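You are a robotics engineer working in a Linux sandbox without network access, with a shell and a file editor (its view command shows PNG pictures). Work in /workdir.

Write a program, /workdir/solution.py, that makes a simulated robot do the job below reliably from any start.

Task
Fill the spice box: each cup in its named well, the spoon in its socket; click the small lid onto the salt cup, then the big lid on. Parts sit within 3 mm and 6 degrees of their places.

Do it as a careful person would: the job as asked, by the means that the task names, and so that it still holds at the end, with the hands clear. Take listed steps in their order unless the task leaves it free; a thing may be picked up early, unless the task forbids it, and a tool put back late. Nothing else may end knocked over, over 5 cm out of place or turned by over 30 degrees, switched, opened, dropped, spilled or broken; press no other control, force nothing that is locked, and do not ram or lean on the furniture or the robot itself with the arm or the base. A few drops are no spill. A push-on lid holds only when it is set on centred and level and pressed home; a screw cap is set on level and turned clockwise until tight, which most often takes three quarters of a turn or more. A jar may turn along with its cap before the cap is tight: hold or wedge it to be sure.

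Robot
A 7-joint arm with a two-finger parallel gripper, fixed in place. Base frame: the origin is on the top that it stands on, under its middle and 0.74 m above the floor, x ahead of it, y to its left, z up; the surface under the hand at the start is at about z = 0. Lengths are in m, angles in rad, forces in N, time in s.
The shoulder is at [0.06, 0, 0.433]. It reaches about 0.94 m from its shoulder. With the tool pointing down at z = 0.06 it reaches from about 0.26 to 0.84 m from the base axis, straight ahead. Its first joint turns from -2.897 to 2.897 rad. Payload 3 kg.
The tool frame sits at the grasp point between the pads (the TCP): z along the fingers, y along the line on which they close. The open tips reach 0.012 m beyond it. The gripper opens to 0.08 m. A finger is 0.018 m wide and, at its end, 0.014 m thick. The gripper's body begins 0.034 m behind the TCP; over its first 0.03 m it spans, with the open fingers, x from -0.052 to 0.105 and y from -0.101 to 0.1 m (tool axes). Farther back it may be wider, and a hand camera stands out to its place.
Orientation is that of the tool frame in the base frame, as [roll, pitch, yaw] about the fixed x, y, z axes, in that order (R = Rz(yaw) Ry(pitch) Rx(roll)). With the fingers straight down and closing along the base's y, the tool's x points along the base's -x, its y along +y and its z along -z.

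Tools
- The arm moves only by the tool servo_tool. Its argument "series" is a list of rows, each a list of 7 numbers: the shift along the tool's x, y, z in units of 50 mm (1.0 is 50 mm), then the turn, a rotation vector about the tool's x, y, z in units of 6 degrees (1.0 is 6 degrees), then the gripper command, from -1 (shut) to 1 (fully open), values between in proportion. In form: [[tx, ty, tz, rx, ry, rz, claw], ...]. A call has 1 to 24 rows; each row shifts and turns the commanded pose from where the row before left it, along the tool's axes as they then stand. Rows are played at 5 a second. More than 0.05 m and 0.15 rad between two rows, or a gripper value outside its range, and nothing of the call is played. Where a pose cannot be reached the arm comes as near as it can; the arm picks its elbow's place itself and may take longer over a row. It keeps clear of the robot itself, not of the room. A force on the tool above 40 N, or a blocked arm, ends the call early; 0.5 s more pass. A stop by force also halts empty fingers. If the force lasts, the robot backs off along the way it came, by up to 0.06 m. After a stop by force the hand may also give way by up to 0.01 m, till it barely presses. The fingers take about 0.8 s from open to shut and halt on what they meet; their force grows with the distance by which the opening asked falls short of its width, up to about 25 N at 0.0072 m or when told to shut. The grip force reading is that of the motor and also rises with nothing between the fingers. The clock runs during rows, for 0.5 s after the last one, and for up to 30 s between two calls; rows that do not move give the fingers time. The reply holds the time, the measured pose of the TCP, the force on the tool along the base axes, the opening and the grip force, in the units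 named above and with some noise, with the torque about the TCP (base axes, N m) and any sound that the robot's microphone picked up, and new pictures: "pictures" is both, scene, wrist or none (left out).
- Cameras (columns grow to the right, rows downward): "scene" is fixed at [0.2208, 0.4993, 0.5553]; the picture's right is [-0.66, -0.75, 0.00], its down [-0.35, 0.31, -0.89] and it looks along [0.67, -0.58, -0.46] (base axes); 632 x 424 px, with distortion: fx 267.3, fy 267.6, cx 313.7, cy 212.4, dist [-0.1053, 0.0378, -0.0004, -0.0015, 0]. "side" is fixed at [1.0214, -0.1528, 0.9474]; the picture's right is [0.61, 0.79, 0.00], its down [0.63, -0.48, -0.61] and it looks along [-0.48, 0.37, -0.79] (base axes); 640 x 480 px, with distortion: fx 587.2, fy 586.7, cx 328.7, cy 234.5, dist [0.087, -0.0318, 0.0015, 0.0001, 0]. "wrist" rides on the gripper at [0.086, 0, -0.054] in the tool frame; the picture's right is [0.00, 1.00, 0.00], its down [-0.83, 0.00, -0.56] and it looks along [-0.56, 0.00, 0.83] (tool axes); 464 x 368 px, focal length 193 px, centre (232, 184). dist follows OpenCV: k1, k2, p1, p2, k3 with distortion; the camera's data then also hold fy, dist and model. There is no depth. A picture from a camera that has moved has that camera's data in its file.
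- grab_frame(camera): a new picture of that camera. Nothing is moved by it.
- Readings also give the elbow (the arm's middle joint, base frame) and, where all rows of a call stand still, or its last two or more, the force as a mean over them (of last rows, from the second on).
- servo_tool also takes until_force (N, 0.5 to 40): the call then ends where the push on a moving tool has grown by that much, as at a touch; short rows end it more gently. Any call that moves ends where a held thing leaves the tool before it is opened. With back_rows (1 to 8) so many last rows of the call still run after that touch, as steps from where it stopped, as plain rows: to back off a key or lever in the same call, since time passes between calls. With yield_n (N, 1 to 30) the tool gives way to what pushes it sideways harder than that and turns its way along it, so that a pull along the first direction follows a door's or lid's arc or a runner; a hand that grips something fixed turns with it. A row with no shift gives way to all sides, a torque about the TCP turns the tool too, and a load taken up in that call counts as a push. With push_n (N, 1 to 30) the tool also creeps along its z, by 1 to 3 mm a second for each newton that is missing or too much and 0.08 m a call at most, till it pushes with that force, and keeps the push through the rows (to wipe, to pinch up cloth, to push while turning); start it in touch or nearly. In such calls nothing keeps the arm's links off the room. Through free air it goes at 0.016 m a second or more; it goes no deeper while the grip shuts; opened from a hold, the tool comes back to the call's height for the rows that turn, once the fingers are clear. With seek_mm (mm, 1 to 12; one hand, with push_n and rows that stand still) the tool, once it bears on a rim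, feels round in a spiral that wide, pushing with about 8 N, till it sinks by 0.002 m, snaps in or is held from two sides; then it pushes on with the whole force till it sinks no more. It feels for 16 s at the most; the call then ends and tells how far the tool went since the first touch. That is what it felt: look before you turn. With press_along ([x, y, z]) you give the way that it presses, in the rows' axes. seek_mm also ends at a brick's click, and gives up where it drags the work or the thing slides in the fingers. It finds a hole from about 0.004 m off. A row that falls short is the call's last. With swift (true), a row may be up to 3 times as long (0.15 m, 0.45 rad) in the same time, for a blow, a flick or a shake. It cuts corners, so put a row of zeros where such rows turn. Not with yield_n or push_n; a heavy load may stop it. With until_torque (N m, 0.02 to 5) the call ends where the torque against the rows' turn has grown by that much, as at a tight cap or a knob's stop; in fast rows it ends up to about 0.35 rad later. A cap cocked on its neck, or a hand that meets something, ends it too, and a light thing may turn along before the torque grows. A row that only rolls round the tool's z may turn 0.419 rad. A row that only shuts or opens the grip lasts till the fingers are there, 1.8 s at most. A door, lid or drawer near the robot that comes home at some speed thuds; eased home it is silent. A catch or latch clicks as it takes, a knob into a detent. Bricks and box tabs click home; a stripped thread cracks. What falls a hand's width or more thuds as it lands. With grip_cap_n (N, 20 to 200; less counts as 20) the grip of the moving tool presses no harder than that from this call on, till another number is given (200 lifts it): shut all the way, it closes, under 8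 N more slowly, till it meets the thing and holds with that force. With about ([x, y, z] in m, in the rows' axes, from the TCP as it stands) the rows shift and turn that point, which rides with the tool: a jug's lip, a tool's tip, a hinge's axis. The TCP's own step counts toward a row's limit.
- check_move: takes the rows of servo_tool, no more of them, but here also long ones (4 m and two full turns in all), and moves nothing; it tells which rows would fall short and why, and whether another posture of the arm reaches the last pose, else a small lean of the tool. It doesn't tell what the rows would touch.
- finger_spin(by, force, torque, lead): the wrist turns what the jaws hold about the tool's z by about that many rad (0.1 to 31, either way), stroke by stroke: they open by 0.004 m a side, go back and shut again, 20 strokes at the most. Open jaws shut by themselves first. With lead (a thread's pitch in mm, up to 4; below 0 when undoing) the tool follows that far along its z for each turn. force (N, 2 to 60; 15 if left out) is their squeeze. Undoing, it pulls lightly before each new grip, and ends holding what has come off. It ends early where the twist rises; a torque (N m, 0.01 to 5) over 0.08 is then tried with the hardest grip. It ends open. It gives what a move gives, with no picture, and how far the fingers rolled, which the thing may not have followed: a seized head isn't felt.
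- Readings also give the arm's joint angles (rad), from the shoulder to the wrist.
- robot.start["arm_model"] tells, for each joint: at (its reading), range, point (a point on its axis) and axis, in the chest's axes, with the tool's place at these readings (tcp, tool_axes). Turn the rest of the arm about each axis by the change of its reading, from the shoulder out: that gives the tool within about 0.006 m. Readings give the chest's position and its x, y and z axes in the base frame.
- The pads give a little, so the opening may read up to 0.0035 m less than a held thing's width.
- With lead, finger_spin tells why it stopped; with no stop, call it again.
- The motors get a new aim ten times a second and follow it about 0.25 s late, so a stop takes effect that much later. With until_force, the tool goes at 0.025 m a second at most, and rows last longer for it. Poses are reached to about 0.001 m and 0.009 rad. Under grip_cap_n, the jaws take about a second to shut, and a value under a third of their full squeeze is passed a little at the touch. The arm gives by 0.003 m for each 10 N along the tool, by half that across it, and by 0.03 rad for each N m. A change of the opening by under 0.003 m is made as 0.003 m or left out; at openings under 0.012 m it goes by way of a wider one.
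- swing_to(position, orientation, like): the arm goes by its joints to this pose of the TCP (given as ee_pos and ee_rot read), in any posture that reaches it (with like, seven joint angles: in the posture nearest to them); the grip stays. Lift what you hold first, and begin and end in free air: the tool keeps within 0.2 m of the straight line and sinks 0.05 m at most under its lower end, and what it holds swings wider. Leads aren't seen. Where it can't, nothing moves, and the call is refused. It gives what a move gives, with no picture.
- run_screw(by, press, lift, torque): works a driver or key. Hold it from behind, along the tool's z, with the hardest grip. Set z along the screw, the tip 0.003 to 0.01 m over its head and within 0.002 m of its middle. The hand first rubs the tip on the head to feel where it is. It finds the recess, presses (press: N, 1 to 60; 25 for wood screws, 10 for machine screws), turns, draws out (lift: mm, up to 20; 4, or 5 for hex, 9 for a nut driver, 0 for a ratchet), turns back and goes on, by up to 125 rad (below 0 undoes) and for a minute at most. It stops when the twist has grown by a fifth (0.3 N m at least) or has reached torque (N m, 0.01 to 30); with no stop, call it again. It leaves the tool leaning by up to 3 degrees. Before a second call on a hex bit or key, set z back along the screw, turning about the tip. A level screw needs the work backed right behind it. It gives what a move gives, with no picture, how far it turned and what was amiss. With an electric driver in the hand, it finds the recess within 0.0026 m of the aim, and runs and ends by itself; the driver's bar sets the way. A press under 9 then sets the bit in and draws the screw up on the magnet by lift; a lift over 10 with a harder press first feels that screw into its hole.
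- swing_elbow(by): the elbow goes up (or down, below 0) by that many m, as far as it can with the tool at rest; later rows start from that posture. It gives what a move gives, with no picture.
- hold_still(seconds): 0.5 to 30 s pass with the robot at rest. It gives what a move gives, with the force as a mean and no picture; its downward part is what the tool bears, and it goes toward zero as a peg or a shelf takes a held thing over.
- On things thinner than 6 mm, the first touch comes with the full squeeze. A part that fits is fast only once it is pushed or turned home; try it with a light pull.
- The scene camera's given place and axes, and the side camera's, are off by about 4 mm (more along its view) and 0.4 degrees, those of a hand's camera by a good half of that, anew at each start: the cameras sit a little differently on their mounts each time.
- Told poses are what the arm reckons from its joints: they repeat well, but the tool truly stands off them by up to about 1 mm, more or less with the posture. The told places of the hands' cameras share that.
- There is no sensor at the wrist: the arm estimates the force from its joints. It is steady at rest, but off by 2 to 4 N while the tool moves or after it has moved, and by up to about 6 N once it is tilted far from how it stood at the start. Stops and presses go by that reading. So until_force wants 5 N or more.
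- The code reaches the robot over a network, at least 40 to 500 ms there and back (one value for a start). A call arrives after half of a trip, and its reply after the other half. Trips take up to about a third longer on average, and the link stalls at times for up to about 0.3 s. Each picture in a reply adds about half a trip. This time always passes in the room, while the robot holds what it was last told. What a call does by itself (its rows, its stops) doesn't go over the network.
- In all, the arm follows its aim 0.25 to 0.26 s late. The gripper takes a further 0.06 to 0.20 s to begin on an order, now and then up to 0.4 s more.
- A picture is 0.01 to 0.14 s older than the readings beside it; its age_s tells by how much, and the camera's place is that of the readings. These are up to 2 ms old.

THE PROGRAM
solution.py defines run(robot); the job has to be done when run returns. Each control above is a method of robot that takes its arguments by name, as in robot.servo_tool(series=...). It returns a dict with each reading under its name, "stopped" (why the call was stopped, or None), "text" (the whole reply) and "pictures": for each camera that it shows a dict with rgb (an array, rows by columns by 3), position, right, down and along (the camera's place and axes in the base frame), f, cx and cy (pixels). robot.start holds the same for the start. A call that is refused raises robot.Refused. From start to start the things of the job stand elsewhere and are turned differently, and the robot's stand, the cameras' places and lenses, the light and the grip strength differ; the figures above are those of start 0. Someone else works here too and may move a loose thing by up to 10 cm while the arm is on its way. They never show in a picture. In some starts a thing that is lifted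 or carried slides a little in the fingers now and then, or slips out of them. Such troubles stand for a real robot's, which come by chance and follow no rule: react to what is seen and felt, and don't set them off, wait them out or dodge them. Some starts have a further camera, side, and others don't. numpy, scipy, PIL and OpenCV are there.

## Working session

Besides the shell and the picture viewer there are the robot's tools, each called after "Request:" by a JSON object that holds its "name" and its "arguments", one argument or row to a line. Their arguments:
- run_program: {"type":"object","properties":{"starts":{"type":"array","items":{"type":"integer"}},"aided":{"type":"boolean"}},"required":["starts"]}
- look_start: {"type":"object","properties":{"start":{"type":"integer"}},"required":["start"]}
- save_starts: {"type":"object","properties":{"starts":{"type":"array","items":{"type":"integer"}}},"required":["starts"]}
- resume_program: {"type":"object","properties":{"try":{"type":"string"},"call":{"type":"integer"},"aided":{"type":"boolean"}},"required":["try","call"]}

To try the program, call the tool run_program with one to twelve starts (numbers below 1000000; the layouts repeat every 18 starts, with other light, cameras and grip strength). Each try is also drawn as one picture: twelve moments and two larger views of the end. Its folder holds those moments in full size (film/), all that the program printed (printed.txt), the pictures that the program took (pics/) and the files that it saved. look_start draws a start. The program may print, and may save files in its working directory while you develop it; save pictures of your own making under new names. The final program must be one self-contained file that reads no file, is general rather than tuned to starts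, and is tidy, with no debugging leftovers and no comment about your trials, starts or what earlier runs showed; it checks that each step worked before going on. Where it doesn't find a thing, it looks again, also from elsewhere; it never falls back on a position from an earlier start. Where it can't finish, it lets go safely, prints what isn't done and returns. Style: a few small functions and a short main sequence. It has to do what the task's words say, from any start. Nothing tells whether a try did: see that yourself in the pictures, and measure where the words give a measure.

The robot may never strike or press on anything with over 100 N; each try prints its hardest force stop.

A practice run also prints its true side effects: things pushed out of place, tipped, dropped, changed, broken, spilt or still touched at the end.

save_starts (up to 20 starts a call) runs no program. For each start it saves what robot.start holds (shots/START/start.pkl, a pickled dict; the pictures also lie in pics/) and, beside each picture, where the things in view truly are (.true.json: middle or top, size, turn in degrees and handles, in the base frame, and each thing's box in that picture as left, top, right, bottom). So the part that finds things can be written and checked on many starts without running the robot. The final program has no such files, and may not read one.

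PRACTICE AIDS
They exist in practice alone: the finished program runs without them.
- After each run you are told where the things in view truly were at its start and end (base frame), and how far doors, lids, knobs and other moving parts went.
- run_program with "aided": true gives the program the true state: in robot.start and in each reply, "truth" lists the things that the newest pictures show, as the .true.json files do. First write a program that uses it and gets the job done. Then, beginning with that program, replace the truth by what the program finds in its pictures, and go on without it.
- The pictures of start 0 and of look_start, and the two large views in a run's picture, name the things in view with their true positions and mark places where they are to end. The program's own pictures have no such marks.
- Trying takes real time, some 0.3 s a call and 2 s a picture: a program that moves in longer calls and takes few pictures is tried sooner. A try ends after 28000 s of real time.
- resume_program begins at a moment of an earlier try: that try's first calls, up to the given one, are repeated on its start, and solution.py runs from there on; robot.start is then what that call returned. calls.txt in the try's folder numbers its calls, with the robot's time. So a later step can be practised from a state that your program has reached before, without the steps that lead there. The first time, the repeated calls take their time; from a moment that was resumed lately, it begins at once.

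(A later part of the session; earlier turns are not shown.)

```bash
cd /workdir/dev; wc -l sol.py; sed -n 1,420p sol.py
```

```text
1034 sol.py
"""Fill the spice box: the cups, the spoon, the small lid, then the big lid.

The fixed cameras tell roughly where things are.  The hand camera is calibrated on the
box and then measures each part and its place just before they are handled.

A pose is (x, y, z, heading, tilt).  The hand camera looks along the heading, the fingers
close across it, and a positive tilt swings the fingertips towards it.
"""

from collections import namedtuple
from contextlib import suppress
from itertools import product

import cv2
import numpy as np
from scipy.ndimage import gaussian_filter1d, maximum_filter
from scipy.optimize import least_squares, linear_sum_assignment
from scipy.signal import fftconvolve
from scipy.spatial.transform import Rotation

DEG = np.pi / 180
UP = np.array([0.0, 0.0, 1.0, 0.0, 0.0])
UPRIGHT = UP[:3]
HEADINGS = np.arange(0, 360, 5) * DEG

# The robot.
SHOULDER = np.array([0.06, 0.0, 0.433])
STAND_MIDDLE, STAND_HALF, STAND_TOP = np.array([-0.0235, 0.0475]), np.array([0.1735, 0.1725]), 0.10
CAMERA, SIGHT = np.array([0.086, 0.0, -0.054]), np.array([-0.33, 0.0, 0.944])
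ROWS_ABOVE_FINGERS = 235
CARRY_Z, EASY_REACH = 0.125, 0.835

# Each thing is known by one ring, with its radius and its height z at the start.  A part is
# gripped at grip_z, reads as width between the fingers and sits higher by rise in its place.
Kind = namedtuple("Kind", "radius z top grip_z width opening release rise tilts knob", defaults=[None] * 7)
CUP = Kind(0.0262, 0.0475, 0.050, 0.045, 0.0535, 0.064, 0.059, 0.002, range(-70, 41, 5))
SPOON = Kind(0.012, 0.028, 0.061, 0.050, 0.0044, 0.030, 0.010, 0.002, range(-20, 11, 5))
SMALL_LID = Kind(0.0295, 0.014, 0.026, 0.028, 0.0146, 0.030, 0.030, 0.038, range(-15, 11, 5), (0.0069, 0.0, 0.012))
BIG_LID = Kind(0.106, 0.020, 0.030, 0.043, 0.031, 0.060, 0.050, 0.044, range(-45, 21, 5), (0.0151, 0.0065, 0.028))
BOX = Kind(0.1025, 0.0535, 0.054)
CUP_LENGTH, BAND = 0.041, (0.012, 0.0275)  # from the rim to the foot, and to the edges of the coloured band
WELL_ORBIT, LABEL_RADIUS, LABEL_Z = 0.0667, 0.0245, 0.0057
SOCKET_ORBIT, SOCKET_Z = 0.0857, 0.032
TRAY_FLOOR, TRAY_RIM = 0.004, 0.016

# Colours of the spices and their labels: log red/green, log green/blue, log brightness.
SPICES = {
    "salt": (0.03, 0.06, 4.95),
    "turmeric": (0.35, 1.00, 4.35),
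    "mustard": (0.07, 0.05, 3.80),
    "lentils": (0.56, 0.52, 4.40),
    "fennel": (-0.08, 0.47, 4.40),
    "chilli": (0.76, 0.13, 4.10),
    "cumin": (0.21, 0.26, 4.10),
}
COLOUR_SPREAD = np.array([0.08, 0.12, 0.35])
KNOB_COLOUR = (0.03, 0.05, 3.6)
KINDS = {**dict.fromkeys(SPICES, CUP), "spoon": SPOON, "small lid": SMALL_LID, "big lid": BIG_LID, "box": BOX}


class Stuck(Exception):
    """The job cannot go on."""


class Lost(Exception):
    """The part has got away, somewhere near the point given."""


# ---------------------------------------------------------------- geometry


def at(point, z):
    return np.array([point[0], point[1], z])


def polar(radius, angle):
    x, y = radius * np.cos(angle), radius * np.sin(angle)
    return np.stack([x, y, np.zeros_like(x)], -1)


def level(distance, angle):
    """A level shift of a pose."""
    return np.append(polar(distance, angle), [0.0, 0.0])


def circle(centre, radius, count=72):
    return centre + polar(radius, np.arange(count) * 2 * np.pi / count)


def apart(a, b):
    return np.linalg.norm(a[..., :2] - b[..., :2], axis=-1)


def unit(vectors):
    return vectors / np.linalg.norm(vectors, axis=-1, keepdims=True)


def bearing(point):
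    return np.arctan2(point[..., 1], point[..., 0] - SHOULDER[0])


def unwind(heading, point):
    """The same heading, counted within the last joint's range at that point."""
    lowest = bearing(point) - 135 * DEG
    return lowest + (heading - lowest) % (2 * np.pi)


def rotation(pose):
    return Rotation.from_euler("yz", np.stack([np.pi - pose[..., 4], pose[..., 3]], -1))


def reach_margin(poses):
    """How far the wrist's centre stays inside the arm's reach at each pose."""
    along = rotation(poses).apply([0, 0, 1])
    flange = poses[:, :3] - 0.207 * along
    out = polar(1.0, bearing(flange))
    out -= along * (out * along).sum(1, keepdims=True)
    wrist = flange - 0.088 * out / np.linalg.norm(out, axis=1, keepdims=True) - SHOULDER
    span = np.linalg.norm(wrist, axis=1)
    return np.min([span - 0.21, 0.715 - span, np.hypot(*wrist[:, :2].T) - 0.145], 0)


def from_stand(points):
    """The level vector from the robot's stand to each point."""
    offset = points[..., :2] - STAND_MIDDLE
    return offset - np.clip(offset, -STAND_HALF, STAND_HALF)


def off_stand(point, berth):
    """The nearest point or pose that is that far from the stand."""
    away, moved = from_stand(point), np.array(point)
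    moved[:2] += away * max(berth / np.linalg.norm(away) - 1, 0)
    return moved


def within_reach(pose, berth=0.0):
    """The nearest pose on the same bearing that the arm reaches with ease, that far from the stand."""
    poses = np.tile(pose, (140, 1))
    poses[:, :3] = at(SHOULDER, pose[2]) + polar(np.linspace(0.2, 0.895, 140), bearing(pose))
    poses = np.vstack([pose, poses])
    lack = np.maximum(0.02 - reach_margin(poses), berth - np.linalg.norm(from_stand(poses), axis=1))
    return poses[np.argmin(apart(poses, pose) + 10 * np.maximum(lack, 0))]


def hand_points(opening):
    """Points on the fingers, the palm and the camera, in the tool's axes."""
    blocks = [
        ((-0.009, 0.009, 3), (opening / 2, opening / 2 + 0.014, 2), (-0.006, 0.012, 2)),
        ((-0.010, 0.010, 2), (opening / 2, opening / 2 + 0.026, 2), (-0.025, -0.025, 1)),
        ((-0.033, 0.033, 4), (0.008, 0.102, 6), (-0.070, -0.034, 2)),
        ((-0.052, -0.052, 1), (0.0, 0.030, 3), (-0.070, -0.034, 2)),
        ((0.068, 0.105, 3), (0.0, 0.020, 2), (-0.036, -0.036, 1)),
    ]
    half = np.vstack([np.stack(np.meshgrid(*[np.linspace(*side) for side in block]), -1).reshape(-1, 3) for block in blocks])
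    return np.vstack([half, half * [1, -1, 1]])


def clearance(poses, opening, obstacles):
    """The hand's least distance, at each pose, from the robot and from upright tubes."""
    points = poses[:, None, :3] + hand_points(opening) @ rotation(poses).as_matrix().transpose(0, 2, 1)
    room = np.maximum(np.linalg.norm(from_stand(points), axis=-1), points[..., 2] - STAND_TOP) - 0.005
    for centre, inner, outer, top in [(SHOULDER, -1, 0.10, 1.0), *obstacles]:
        off = apart(points, centre)
        room = np.minimum(room, np.max([off - outer, inner - off, points[..., 2] - top], 0))
    return room.min(1)


def rate_poses(point, headings, tilts, opening, obstacles, lift, liked=0.3):
    """The costs and poses of all these headings and tilts at point; a cost is infinite where the hand cannot go.

    The liked heading is counted from the point's bearing.
    """
    poses = np.array([[*point, heading, tilt] for heading, tilt in product(unwind(headings, point), tilts)])
    room = clearance(poses, opening, obstacles)
    reach = np.minimum(reach_margin(poses), reach_margin(poses + lift * UP))
    twist = poses[:, 3] - bearing(point)
    costs = 400 * np.maximum(0.008 - room, 0) + 200 * np.maximum(0.025 - reach, 0) + 0.3 * abs(twist - liked) + 3 * abs(poses[:, 4])
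    costs[(room < 0.0005) | (reach < 0) | (abs(twist - 45 * DEG) > 148 * DEG)] = np.inf
    return costs, poses


def best_pose(*question):
    costs, poses = rate_poses(*question)
    return costs.min(), poses[costs.argmin()]


# ---------------------------------------------------------------- pictures


def edge_field(colours):
    """At each pixel, how surely an edge runs there (size) and twice its normal's angle (phase)."""
    colours = cv2.GaussianBlur(colours, (5, 5), 0.8)
    slope = np.nan_to_num(np.gradient(colours, axis=1) + 1j * np.gradient(colours, axis=0))
    return (slope**2).sum(-1) / ((abs(slope) ** 2).sum(-1) + 0.003)


def look_up(image, pixels, outside):
    grid = pixels.reshape(len(pixels), -1, 2).astype(np.float32)
    return cv2.remap(image, grid, None, cv2.INTER_LINEAR, borderValue=(outside,) * 3).reshape(*pixels.shape[:-1], -1)


def hues(colours):
    """Log colours in the terms of SPICES."""
    return colours @ [[1, 0, 1 / 3], [-1, 1, 1 / 3], [0, -1, 1 / 3]]


class View:
    """A picture with its camera; mount is the camera's true shift and turn from its told place."""

    def __init__(self, picture, mount=(0.0,) * 6, rows=None):
        self.picture, self.mount = picture, np.array(mount)
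        self.place = np.array(picture["position"])
        self.axes = np.column_stack([picture[key] for key in ("right", "down", "along")])
        self.image = np.log(picture["rgb"][:rows].astype(np.float32) + 6)

    def project(self, points):
        axes = self.axes @ Rotation.from_rotvec(self.mount[3:]).as_matrix()
        local = np.tensordot(axes, points - (self.place + self.axes @ self.mount[:3]), (0, -1))
        x, y = np.clip(local[:2] / np.maximum(local[2], 1e-3), -3, 3)
        if "dist" in self.picture:
            k1, k2, p1, p2, k3 = self.picture["dist"]
            r2 = x**2 + y**2
            gain = 1 + r2 * (k1 + r2 * (k2 + r2 * k3)) + 2 * (p2 * x + p1 * y)
            x, y = gain * x + p2 * r2, gain * y + p1 * r2
        focal = self.picture["f"]
        return np.stack([focal * x + self.picture["cx"], self.picture.get("fy", focal) * y + self.picture["cy"]], -1)

    def colours(self, points):
        """The log colours seen at these points, NaN where the picture does not show them."""
        return look_up(self.image, self.project(points), np.nan)

    def patch(self, centre, radii):
        """The hues on level circles about centre."""
        samples = hues(self.colours(np.vstack([circle(centre, r, 20) for r in radii])))
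        samples = samples[~np.isnan(samples[:, 0])]
        return samples if len(samples) > 10 * len(radii) else np.full((1, 3), np.nan)

    def plan(self, centre, half, step):
        """A level grid about centre and the log colours seen on it."""
        ticks = np.arange(-int(half / step), int(half / step) + 1) * step
        grid = centre + np.stack([*np.meshgrid(ticks, ticks), np.zeros((len(ticks),) * 2)], -1)
        return grid, self.colours(grid)

    def rings(self, centre, radius, reach):
        """Level rings of this radius within reach of centre, as (score, middle), the best first."""
        step = max(radius / 30, reach / 220)
        grid, colours = self.plan(centre, reach + radius, step)
        span = np.arange(-int(radius / step) - 3, int(radius / step) + 4)
        spokes = span + 1j * span[:, None]
        band = np.exp(-0.5 * (abs(spokes) - radius / step) ** 2)
        band /= band.sum()
        score = fftconvolve(edge_field(colours), band * np.exp(-2j * np.angle(spokes)), "same").real
        score /= np.maximum(fftconvolve(~np.isnan(colours[..., 0]), band, "same"), 0.7)
        peaks = (score == maximum_filter(score, 9)) & (score > 0.35) & (apart(grid, centre) < reach)
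        return sorted(zip(score[peaks], grid[peaks]), key=lambda peak: -peak[0])

    def follows_edges(self, arcs, blur):
        """For each arc of points, how well it runs along the picture's edges."""
        field = edge_field(self.image)
        field = cv2.GaussianBlur(np.dstack([field.real, field.imag]), (0, 0), blur)
        pixels = self.project(arcs)
        du, dv = np.moveaxis(np.gradient(pixels, axis=-2), -1, 0)
        cosine, sine = np.moveaxis(look_up(field, pixels, 0.0), -1, 0)
        return ((cosine * (dv**2 - du**2) - sine * 2 * du * dv) / (du**2 + dv**2 + 1e-9)).mean(-1)

    def trace(self, points, bright, reach):
        """Across a loop of points, the strongest bright line or else step from dark to light.

        Returns the loop's outward normals, the pixels found and how far each can be trusted.
        """
        loop = self.project(points)
        normals = (np.roll(loop, -1, 0) - np.roll(loop, 1, 0))[:, ::-1] * [-1, 1]
        normals /= np.linalg.norm(normals, axis=1, keepdims=True) + 1e-9
        steps = np.arange(-reach - 4, reach + 4.1, 0.25)
        profile = look_up(self.image, loop[:, None] + steps[:, None] * normals[:, None], np.nan)
        if bright:
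            response = -25 * gaussian_filter1d(profile.mean(-1), 5, order=2, truncate=3.2)
        else:
            blue = np.exp(profile[..., 2])
            response = 4 * gaussian_filter1d(blue / blue.mean(1, keepdims=True), 4, order=1)
        response, steps = np.nan_to_num(response[:, 16:-16]), steps[16:-16]
        shift = steps[response.argmax(1)]
        weights = np.clip(response.max(1) / 0.08, 0, 1) * (abs(shift) < reach)
        return normals, loop + shift[:, None] * normals, weights


def fit(outline, guess, spread, reaches=(5, 3, 2)):
    """Fit outline(values), a list of (view, loop of points, bright), to the pictures.

    Returns the values and the share of the outline in view that the pictures bear out.
    """
    guess, spread = np.array(guess, float), np.array(spread)
    change = np.zeros(len(guess))
    for reach in reaches:
        traces = [view.trace(points, bright, reach) for view, points, bright in outline(guess + change * spread)]
        normals, found, weights = (np.concatenate(part) for part in zip(*traces))

        def misses(change):
            loops = np.vstack([view.project(points) for view, points, _ in outline(guess + change * spread)])
            return ((loops - found) * normals).sum(1)

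        def residuals(change):
            miss = misses(change) / (0.25 * reach)
            return np.append(weights * miss / (1 + miss**2) ** 0.4, change)

        change = least_squares(residuals, change).x
    values = guess + change * spread
    in_view = np.concatenate([~np.isnan(view.colours(points)[:, 0]) for view, points, _ in outline(values)])
    return values, np.mean(weights * (abs(misses(change)) < 1)) / max(in_view.mean(), 0.25)


def part_outline(view, kind, centre, axis):
    """A cup's bright rim, or the silhouette of a lid's dark knob."""
    side = unit(np.cross([0, 1, 0], axis))
    frame = np.array([side, np.cross(unit(axis), side), unit(axis)])
    if kind is CUP:
        return view, centre + circle(0.0, kind.radius) @ frame, True
    radius, foot, top = kind.knob
    points = circle(0.0, radius, 48) @ frame
    return view, centre + points + np.outer(np.where(points @ (centre - view.place) > 0, top, foot), frame[2]), False


def fit_part(view, kind, guess, spread):
    return fit(lambda centre: [part_outline(view, kind, centre, UPRIGHT)], guess, spread)


def fit_stray(views, kind, centre, axis):
    """The middle and axis of a part that leans a little at most, more exactly."""
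    spread = np.repeat([0.005, 0.15 if kind is CUP else 0.001], 3)
    values, _ = fit(lambda v: [part_outline(view, kind, v[:3], v[3:]) for view in views], [*centre, *axis], spread)
    return values[:3], unit(values[3:])


def spice_misfit(view, centre):
    """How unlike each spice the colour about centre is."""
    colour = np.median(view.patch(centre, (0.005, 0.011, 0.016)), 0)
    misfit = np.linalg.norm((colour - list(SPICES.values())) / COLOUR_SPREAD, axis=1)
    return dict(zip(SPICES, np.fmin(misfit, 5.0)))


def has_knob(view, centre, face, height):
    """Whether a dark knob stands on the middle of a face with these radii."""
    knob = view.patch(centre + [0, 0, height], (0.002, 0.004))
    return np.median(view.patch(centre, face)[:, 2]) - np.median(knob[:, 2]) > 0.55


def has_brass(view, centre):
    return np.percentile(view.patch(at(centre, 0.048), (0.001, 0.003))[:, 1], 70) > 0.6


def looks_like(view, name, centre, score):
    """Whether the ring at centre belongs to the named thing."""
    kind = KINDS[name]
    if kind is CUP:
        misfit = spice_misfit(view, centre)
        plain = not has_knob(view, centre, (0.014, 0.019), 0.0)
        return score > 0.5 and plain and misfit[name] == min(misfit.values()) < 4
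    face = kind.radius * np.array([0.55, 0.7, 0.85])
    samples = view.patch(centre, face)
    red, yellow, _ = np.median(samples, 0)
    if kind is SPOON:
        return 0.1 < red < 0.6 and -0.05 < yellow < 0.5 and has_brass(view, centre)
    grey = abs(red - 0.06) < 0.22 and abs(yellow - 0.1) < 0.25
    if kind is BOX:
        samples = view.patch(centre, (0.035, 0.05, 0.065, 0.08))
        return grey and np.percentile(samples[:, 0] + samples[:, 1], 93) > 0.45 and samples[:, 2].std() > 0.25
    return score > 0.5 and grey and has_knob(view, centre, face, 0.2 * kind.radius) and samples[:, 2].std() < 0.4


def stray_scores(view, name, guesses, blur):
    """How well the view bears out each guess at a part: the middle of its ring, then its axis."""
    kind, centres, axes = KINDS[name], guesses[:, None, :3], guesses[:, None, 3:]
    sight = unit(view.place - centres)
    facing, side = (sight * axes).sum(-1), unit(np.cross(axes, sight))
    frame = np.concatenate([np.cross(side, axes), side, axes], 1)

    def misfit(marks, colour):
        misfits = (hues(view.colours(centres + marks @ frame)) - colour) / COLOUR_SPREAD * [1, 1, 0.5]
        return np.sort(np.fmin(np.linalg.norm(misfits, axis=-1), 6))[:, :2].mean(1, keepdims=True)

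    arc = polar(1.0, np.linspace(-1.25, 1.25, 6))
    if kind is CUP:
        ring = kind.radius * arc
        arcs = [ring, -ring, ring - CUP_LENGTH * UPRIGHT, -ring - CUP_LENGTH * UPRIGHT, *(ring - depth * UPRIGHT for depth in BAND)]
        arcs += [np.linspace([0.003, y, -0.004], [0.003, y, -0.037], 6) for y in (-0.027, 0.027)]
        flank = np.clip(2.5 * np.sqrt(1 - facing**2) - 0.5, 0, 1)
        up, down = np.maximum(flank, facing > 0), np.maximum(flank, facing < 0)
        weights = np.hstack([up, facing > 0, down, facing < 0, flank, flank, flank, flank])
        band = misfit(ring[1:5] - np.mean(BAND) * UPRIGHT, SPICES[name])
        spice = np.where(facing > 0, misfit(-0.4 * ring[1:5] - 0.006 * UPRIGHT, SPICES[name]), 4)
        colour = band + (spice - band) * facing**2
    else:
        arcs, weights = [kind.radius * arc, -kind.radius * arc, kind.knob[2] * UPRIGHT - kind.knob[0] * arc], np.ones((1, 3))
        colour = misfit(np.outer([0.5, 0.9], kind.knob[2] * UPRIGHT), KNOB_COLOUR)
    edges = view.follows_edges(centres[:, None] + np.array(arcs) @ frame[:, None], blur)
    return (edges * weights).sum(1) / (weights.sum(1) + 0.5) * (1 - colour[:, 0] / 10)


def locate_stray(views, name, near, reach, taken, box):
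    """The score, middle and axis of a fallen part within reach of near, away from the taken points."""
    random, kind = np.random.default_rng(0), KINDS[name]
    half, most_lean, box_floor = (CUP_LENGTH / 2, np.pi, LABEL_Z) if kind is CUP else (kind.z / 2 - 0.002, 0.7, 0.038)

    def underside(axes):
        return kind.radius * np.hypot(axes[:, 0], axes[:, 1]) + half * abs(axes[:, 2])

    def rate(guesses, blur):
        middles, axes = guesses[:, :3], unit(guesses[:, 3:])
        floor = np.where(apart(middles, box) < BOX.radius - 0.8 * kind.radius, box_floor, -0.002)
        free = (np.linalg.norm(middles[:, None] - taken, axis=-1) > 0.04).all(1) & (middles[:, 2] > floor + underside(axes))
        free &= axes[:, 2] >= np.cos(most_lean)
        rings = np.hstack([middles + half * axes, axes])
        return free * np.mean([stray_scores(view, name, rings, blur * np.sqrt(kind.radius / CUP.radius)) for view in views], 0)

    best, count = [], 30000
    for share in np.arange(14) / 14:
        leans = (share + random.random(count) / 14) ** 1.2 * most_lean
        axes = polar(np.sin(leans), random.uniform(0, 2 * np.pi, count)) + np.outer(np.cos(leans), UPRIGHT)
        spots = near[:2] + random.uniform(-reach, reach, (count, 2))
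        guesses = np.column_stack([spots, underside(axes) + 0.06 * random.random(count) ** 3, axes])
```

```bash
cd /workdir/dev; sed -n 420,760p sol.py
```

```text
        guesses = np.column_stack([spots, underside(axes) + 0.06 * random.random(count) ** 3, axes])
        best.append(guesses[np.argsort(rate(guesses, 1.2 + 13 * reach))[-30:]])
    best = np.vstack(best)
    for size in 0.8 ** np.arange(10):
        guesses = best[:, None] + size * random.uniform(-1, 1, (len(best), 50, 6)) * np.repeat([0.006, 0.007 / kind.radius], 3)
        guesses[:, 0] = best
        scores = rate(guesses.reshape(-1, 6), 0.6 + size).reshape(-1, 50)
        best = guesses[np.arange(len(best)), scores.argmax(1)]
    scores, middles, axes = scores.max(1), best[:, :3], unit(best[:, 3:])
    fair = scores * (1 - np.where(axes[:, 2] > 0, 0.35, 0.15) * axes[:, 2] ** 2)  # any level ring looks a little like the part
    lead = fair.argmax()
    winner = np.argmax(scores * (apart(middles, middles[lead]) < 0.01) * (abs(axes @ axes[lead]) > 0.85))
    return fair.max(), middles[winner] + half * axes[winner], axes[winner]


def spoon_bowl(view, holder):
    """The middle and direction of the brass bowl over the holder, seen from above."""
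    grid, colours = view.plan(at(holder, 0.048), 0.016, 0.0004)
    brass = grid[colours[..., 1] - colours[..., 2] > 0.55][:, :2]
    if len(brass) < 100:
        raise Stuck("the spoon's bowl is not to be seen")
    x, y = np.linalg.eigh(np.cov(brass.T))[1][:, 1]
    return at(brass.mean(0), SPOON.z), np.arctan2(y, x)


# ---------------------------------------------------------------- the arm


class Arm:
    """Turns poses into servo rows and keeps track of the commanded pose."""

    def __init__(self, robot):
        self.robot, self.reply = robot, robot.start
        self.mount = np.zeros(6)
        self.claw = 1.0
        self.load = None  # the kind of part in the fingers
        self.clicked = False
        self.take_measured()

    def measured(self):
        return np.array(self.reply["ee_pos"]), Rotation.from_euler("xyz", self.reply["ee_rot"])

    def take_measured(self):
        point, self.turn = self.measured()
        _, across, along = self.turn.as_matrix().T
        heading = unwind(np.arctan2(-across[0], across[1]), point)
        self.pose = np.array([*point, heading, np.arctan2(along @ polar(1.0, heading), -along[2])])

    def rows_to(self, pose, step):
        shift, spin = pose[:3] - self.pose[:3], (self.turn.inv() * rotation(pose)).as_rotvec()
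        count = int(max(np.linalg.norm(shift) / step, np.linalg.norm(spin) / 0.14)) + 1
        turns = self.turn * Rotation.from_rotvec(np.outer(np.arange(count), spin / count))
        self.pose, self.turn = pose, rotation(pose)
        return [[*row, *spin / count / (6 * DEG), self.claw] for row in turns.inv().apply(shift) / count / 0.05]

    def move(self, *poses, step=0.035, **options):
        """Go through the poses in straight lines; True unless the move was stopped."""
        start = self.pose[:3]
        rows = np.vstack([self.rows_to(pose, step) for pose in poses]).tolist()
        for first in range(0, len(rows), 24):
            self.reply = self.robot.servo_tool(series=rows[first : first + 24], **options)
            self.clicked |= "snap" in str(self.reply.get("heard"))
            if self.load and not self.holds(self.load):
                self.load = None
                self.take_measured()
                self.rise()
                self.grip(0.06)
                raise Lost(self.pose[:3])
            if self.reply["stopped"]:
                break
        else:
            return True
        if "row's line" in self.reply["stopped"]:
            line = self.pose[:3] - start
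            self.pose = np.array([*start + line * (line @ (self.measured()[0] - start)) / (line @ line), *self.pose[3:]])
        else:
            self.take_measured()
        return False

    def arrive(self, goal):
        """Rise, swing round the base at a height and radius that are free, and go to goal; True if the tool gets there."""
        berth = self.load.radius + 0.015 if self.load else 0.0
        start, end = (within_reach(pose + max(CARRY_Z - pose[2], 0) * UP) for pose in (self.pose, goal))
        ends = np.array([[apart(pose, SHOULDER), bearing(pose), *pose[2:]] for pose in (start, end)])
        count = int(max(np.linalg.norm(end[:3] - start[:3]) / 0.03, np.linalg.norm(end[3:] - start[3:]) / 0.12)) + 2
        arc = [np.array([*at(SHOULDER, z) + polar(r, angle), *rest]) for r, angle, z, *rest in np.linspace(*ends, count)]
        for way in (arc, [], []):
            self.move(*(within_reach(pose, berth) for pose in way), goal)
            point, turn = self.measured()
            if np.linalg.norm(point - goal[:3]) < 0.003 and (turn.inv() * rotation(goal)).magnitude() < 0.02:
                return True
            self.take_measured()
        return False

    def straighten(self):
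        """Swing the elbow and the wrist of the empty arm back into line, high over the table."""
        ahead = bearing(self.pose)
        pose = np.array([*at(SHOULDER, 0.25) + polar(0.45, ahead), ahead, 0.0])
        self.arrive(pose)
        with suppress(self.robot.Refused):
            like = [ahead, 0.2, 0.0, 2.3, 0.0, 0.6, 0.0]
            self.reply = self.robot.swing_to(position=pose[:3].tolist(), orientation=rotation(pose).as_euler("xyz").tolist(), like=like)
            self.take_measured()

    def twisted(self):
        _, _, elbow, _, wrist, _, _ = self.reply["joint angles"]
        return abs(elbow) > 1.2 or abs(wrist) > 1.6

    def travel(self, goal):
        """Go to goal through free air, if need be from a straightened posture."""
        if self.arrive(goal):
            return
        if not self.load:
            self.straighten()
        if self.load or not self.arrive(goal):
            raise Stuck("the arm does not get to its pose")

    def probe(self, goal, force):
        """Feel the way to goal; True if something was touched first."""
        return not self.move(goal, step=0.005, until_force=force)

    def rise(self):
        self.move(self.pose + max(0.09 - self.pose[2], 0.03) * UP, step=0.02)

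    def grip(self, opening):
        self.load, self.claw = None, opening / 0.04 - 1
        self.move(self.pose)

    def holds(self, kind):
        return abs(self.reply["finger_gap"] - kind.width) < 0.0025 and self.reply["grip_force"] > 8

    def look_at(self, point, heading, tilt, distance):
        """A hand picture of point from that far."""
        pose = np.array([*point, heading, tilt])
        pose[:3] -= rotation(pose).apply(CAMERA + distance * SIGHT)
        pose = within_reach(pose + max(CARRY_Z - pose[2], 0) * UP)
        pose[3] = np.clip(unwind(heading, point), bearing(pose) - 105 * DEG, bearing(pose) + 195 * DEG)
        self.travel(pose)
        return self.look()

    def look(self):
        self.move(self.pose, pictures="wrist")
        return View(self.reply["pictures"]["wrist"], self.mount, ROWS_ABOVE_FINGERS)

    def fixed_views(self):
        names = [name for name in self.robot.start["pictures"] if name != "wrist"]
        return [View(self.robot.grab_frame(camera=name)["pictures"][name]) for name in names]


# ---------------------------------------------------------------- the job


class Job:
    def __init__(self, robot):
        self.arm = Arm(robot)
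        self.where = {}  # the middle of each thing's ring, as last seen
        self.box_yaw = self.spoon_yaw = 0.0
        self.angles = {}  # of the wells and the socket, about the box's middle
        self.placed = []
        self.lost = {}  # for each part that has got away, about where
        self.vacant = []  # spots that parts were taken from, each with the part's kind
        self.rest = None  # the pose at which the held part can be put back
        self.misses = 0  # grips that have failed in a row

    # ------------------------------------------------------------ finding

    def spot(self, view, name, near, reach):
        """Note the thing's place if the view shows it within reach of near."""
        kind = KINDS[name]
        for score, centre in view.rings(at(near, self.where.get(name, [0, 0, kind.z])[2]), kind.radius, reach):
            in_box = kind is not BOX and apart(centre, self.where.get("box", SHOULDER)) < BOX.radius
            if not in_box and 0.12 < apart(centre, SHOULDER) < 0.95 and looks_like(view, name, centre, score):
                self.where[name] = centre
                return True
        return False

    def search(self, name, near):
        """Look for a thing from high up, from several places and with every camera."""
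        for swing, turn in ((0, 0), (0, 170), (0.45, 80), (-0.45, 10), (-0.2, -80)):
            point = at(SHOULDER, 0.03) + polar(apart(near, SHOULDER), bearing(near) + swing)
            view = self.arm.look_at(point, bearing(point) + turn * DEG, 0.0, 0.3)
            if self.spot(view, name, point, 0.3):
                return
            if KINDS[name] is not SPOON and any(self.spot(v, name, near, 0.6) for v in self.arm.fixed_views()):
                return
        raise Stuck(f"the {name} is nowhere to be seen")

    def find(self, name, heading, tilt):
        """A close view of the thing, following it if it has been moved."""
        distance = {SPOON: 0.15, BOX: 0.22, BIG_LID: 0.24}.get(KINDS[name], 0.17)
        for _ in range(5):
            last = self.where[name]
            view = self.arm.look_at(last, heading, tilt, distance)
            if not (self.spot(view, name, last, 0.02) or self.spot(view, name, last, 0.13)):
                self.search(name, last)
            elif apart(self.where[name], last) < 0.012:
                return view
        raise Stuck(f"the {name} cannot be made out")

    def locate(self, name, near):
        """The middle of the ring and the axis of a part that has got away near this point."""
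        kind, finds = KINDS[name], []
        others = [at(centre, top - 0.022) for centre, _, radius, top in self.obstacles(name) if kind is CUP and 0.02 < radius < 0.04]
        for centre in (near, *circle(near, 0.16, 6)):
            for reach, distance in ((0.1, 0.26), (0.018, 0.16 + kind.radius)):
                views = [self.arm.look_at(at(centre, 0.04), bearing(centre) + turn * DEG, 0.0, distance) for turn in (-85, 0, 95, 180)]
                score, ring, axis = locate_stray(views, name, centre, reach, np.array([SHOULDER, *others]), self.where["box"])
                centre = ring - 0.02 * axis
            finds.append((score, *(fit_stray(views, kind, ring, axis) if axis[2] > 0.97 else (ring, axis))))
            if score > 0.31 + 0.01 * self.misses:
                break
        score, ring, axis = max(finds, key=lambda find: find[0])
        if score < 0.24:
            raise Stuck(f"the {name} has fallen out of sight")
        return ring, axis

    def place_of(self, name, box=None):
        """The middle of the part's ring when it sits in its place."""
        x, y, yaw = (*self.where["box"][:2], self.box_yaw) if box is None else box
        kind = KINDS[name]
        orbit = 0.0 if name not in self.angles else SOCKET_ORBIT if kind is SPOON else WELL_ORBIT
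        return np.array([x, y, kind.z + kind.rise]) + polar(orbit, yaw + self.angles.get(name, 0.0))

    def box_outline(self, view, box, label_radius=LABEL_RADIUS):
        """The box's rim, the rims of the cups in it and the coloured labels that still show."""
        loops = [(view, circle(at(box, BOX.z), BOX.radius, 120), True)]
        for name in SPICES:
            centre = self.place_of(name, box)
            if name in self.placed:
                loops.append((view, circle(centre, CUP.radius, 12), True))
            elif name != "salt":
                loops.append((view, circle(at(centre, LABEL_Z), label_radius, 30), False))
        return loops

    def well_misfits(self, view, z):
        """For each spice, how unlike it the colour is at every 2 degrees round the box."""
        misfits = [spice_misfit(view, point) for point in circle(at(self.where["box"], z), WELL_ORBIT, 180)]
        return {name: np.array([misfit[name] for misfit in misfits]) for name in SPICES if name != "salt"}

    def read_labels(self, view):
        """Tell the wells apart by their labels, and find the dark socket between two of them."""
        misfits = self.well_misfits(view, LABEL_Z)
        table = np.array(list(misfits.values()))
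        phase = gaussian_filter1d(table.min(0).reshape(6, 30).sum(0), 3, mode="wrap").argmin()
        self.box_yaw = phase * 2 * DEG
        self.angles = dict(zip(misfits, linear_sum_assignment(table[:, phase::30])[1] * 60 * DEG))

    def find_socket(self, views):
        def brightness(angle):
            point = at(self.where["box"], SOCKET_Z - 0.002) + polar(SOCKET_ORBIT, self.box_yaw + angle)
            return np.nanmean([np.median(view.patch(point, (0.002, 0.004))[:, 2]) for view in views])

        self.angles["spoon"] = min(np.arange(30, 360, 60) * DEG, key=brightness)

    def calibrate(self, views, least):
        """Fit the hand camera's mount and the box's pose to views from all sides; True if they agree that well."""

        def outline(values, rims=True):
            for view in views:
                view.mount = values[4:]
            loops = [loop for view in views for loop in self.box_outline(view, values[:3], values[3])]
            return [loop for loop in loops if rims or not loop[2]]

        values = [*self.where["box"][:2], self.box_yaw, LABEL_RADIUS, *self.arm.mount]
        spread = [0.01, 0.01, 0.1, 0.0003, 0.004, 0.004, 0.008, 0.005, 0.005, 0.005]
        values, _ = fit(lambda values: outline(values, rims=False), values, spread, (14, 8, 4))
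        values, support = fit(outline, values, spread, (4, 3, 2))
        if support > least:
            self.where["box"], self.box_yaw, self.arm.mount = at(values, BOX.z), values[2], values[4:]
        return support > least

    def study_box(self, least):
        """Go round the box to read its labels and to calibrate; False if it did not stay put meanwhile."""
        ahead = bearing(self.where["box"])
        views = [self.find("box", ahead - 85 * DEG, 0.0)]
        self.read_labels(views[0])
        for turn, distance in ((-85, 0.14), (0, 0.22), (95, 0.22), (95, 0.14), (180, 0.22)):
            views.append(self.arm.look_at(self.where["box"], ahead + turn * DEG, 0.0, distance))
        agreed = self.calibrate(views, least)
        if agreed:
            self.find_socket(views)
        return agreed

    def refit_box(self, view):
        """Update the box's pose if the view shows it about where it was; True if so."""
        guess = [*self.where["box"][:2], self.box_yaw]
        values, support = fit(lambda box: self.box_outline(view, box), guess, [0.003, 0.003, 0.03])
        if support > 0.5:
            self.where["box"], self.box_yaw = at(values, BOX.z), values[2]
        return support > 0.5

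    def measure_box(self, heading, tilt):
        """Update the box's pose from a full view, following it if it has been moved or turned."""
        last = self.where["box"]
        view = self.find("box", heading, tilt)
        if apart(self.where["box"], last) > 0.006:
            labels, cups = self.well_misfits(view, LABEL_Z), self.well_misfits(view, CUP.z)
            shifted = [np.roll((cups if name in self.placed else labels)[name], -round(self.angles[name] / (2 * DEG))) for name in labels]
            self.box_yaw = gaussian_filter1d(sum(shifted), 3, mode="wrap").argmin() * 2 * DEG
        self.refit_box(view)

    def survey(self):
        """Find every thing, read the labels and calibrate the hand camera."""
        views = self.arm.fixed_views()
        for name in ("box", "big lid", *SPICES):
            any(self.spot(view, name, self.where.get("box", SHOULDER), 0.9 if KINDS[name] is not CUP else 0.65) for view in views)
        if "box" not in self.where:
            self.search("box", self.arm.pose)
        if not any(self.study_box(least) for least in (0.8, 0.8, 0.7, 0.5)):
            raise Stuck("the box does not fit its pictures")
        cups = [self.where[name] for name in SPICES if name in self.where]
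        tray = np.median(cups, 0) if cups else self.where["box"]
        view = self.arm.look_at(tray, bearing(tray) + 10 * DEG, 0.0, 0.32)
        for name in (*SPICES, "small lid", "spoon"):
            if not self.spot(view, name, tray, 0.3):
                self.search(name, tray)
        if "big lid" not in self.where:
            self.search("big lid", self.where["box"])

    # ------------------------------------------------------------ planning

    def obstacles(self, name, also_placed=()):
        """The tray, the box, the spoon's holder and the other parts as upright tubes: middle, inner and outer radius, top."""
        tubes = [(SHOULDER, -1, 2.0, TRAY_RIM if name in SPICES else TRAY_FLOOR)]
        tubes.append((self.where["box"], BOX.radius - 0.001, BOX.radius + 0.002, BOX.top))
        tubes.append((self.where["spoon"], -1, SPOON.radius, SPOON.z))
        for other, kind in KINDS.items():
            if other not in (name, "box"):
                centre = self.place_of(other) if other in (*self.placed, *also_placed) else self.where[other]
                tubes.append((centre, -1, kind.radius + 0.001, kind.top + centre[2] - kind.z))
        return tubes

    def plan(self, name, goal):
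        """The cost, grasp pose and release pose that bring the standing part's ring to goal."""
        kind, obstacles = KINDS[name], self.obstacles(name)
        from_headings = to_headings = self.box_yaw + HEADINGS
        if kind is SPOON:
            from_headings = self.spoon_yaw + np.array([0, np.pi])
            to_headings = self.box_yaw + self.angles[name] + np.array([-0.5, 0.5]) * np.pi
        plans = []
        for tilt in np.array(kind.tilts) * DEG:
```

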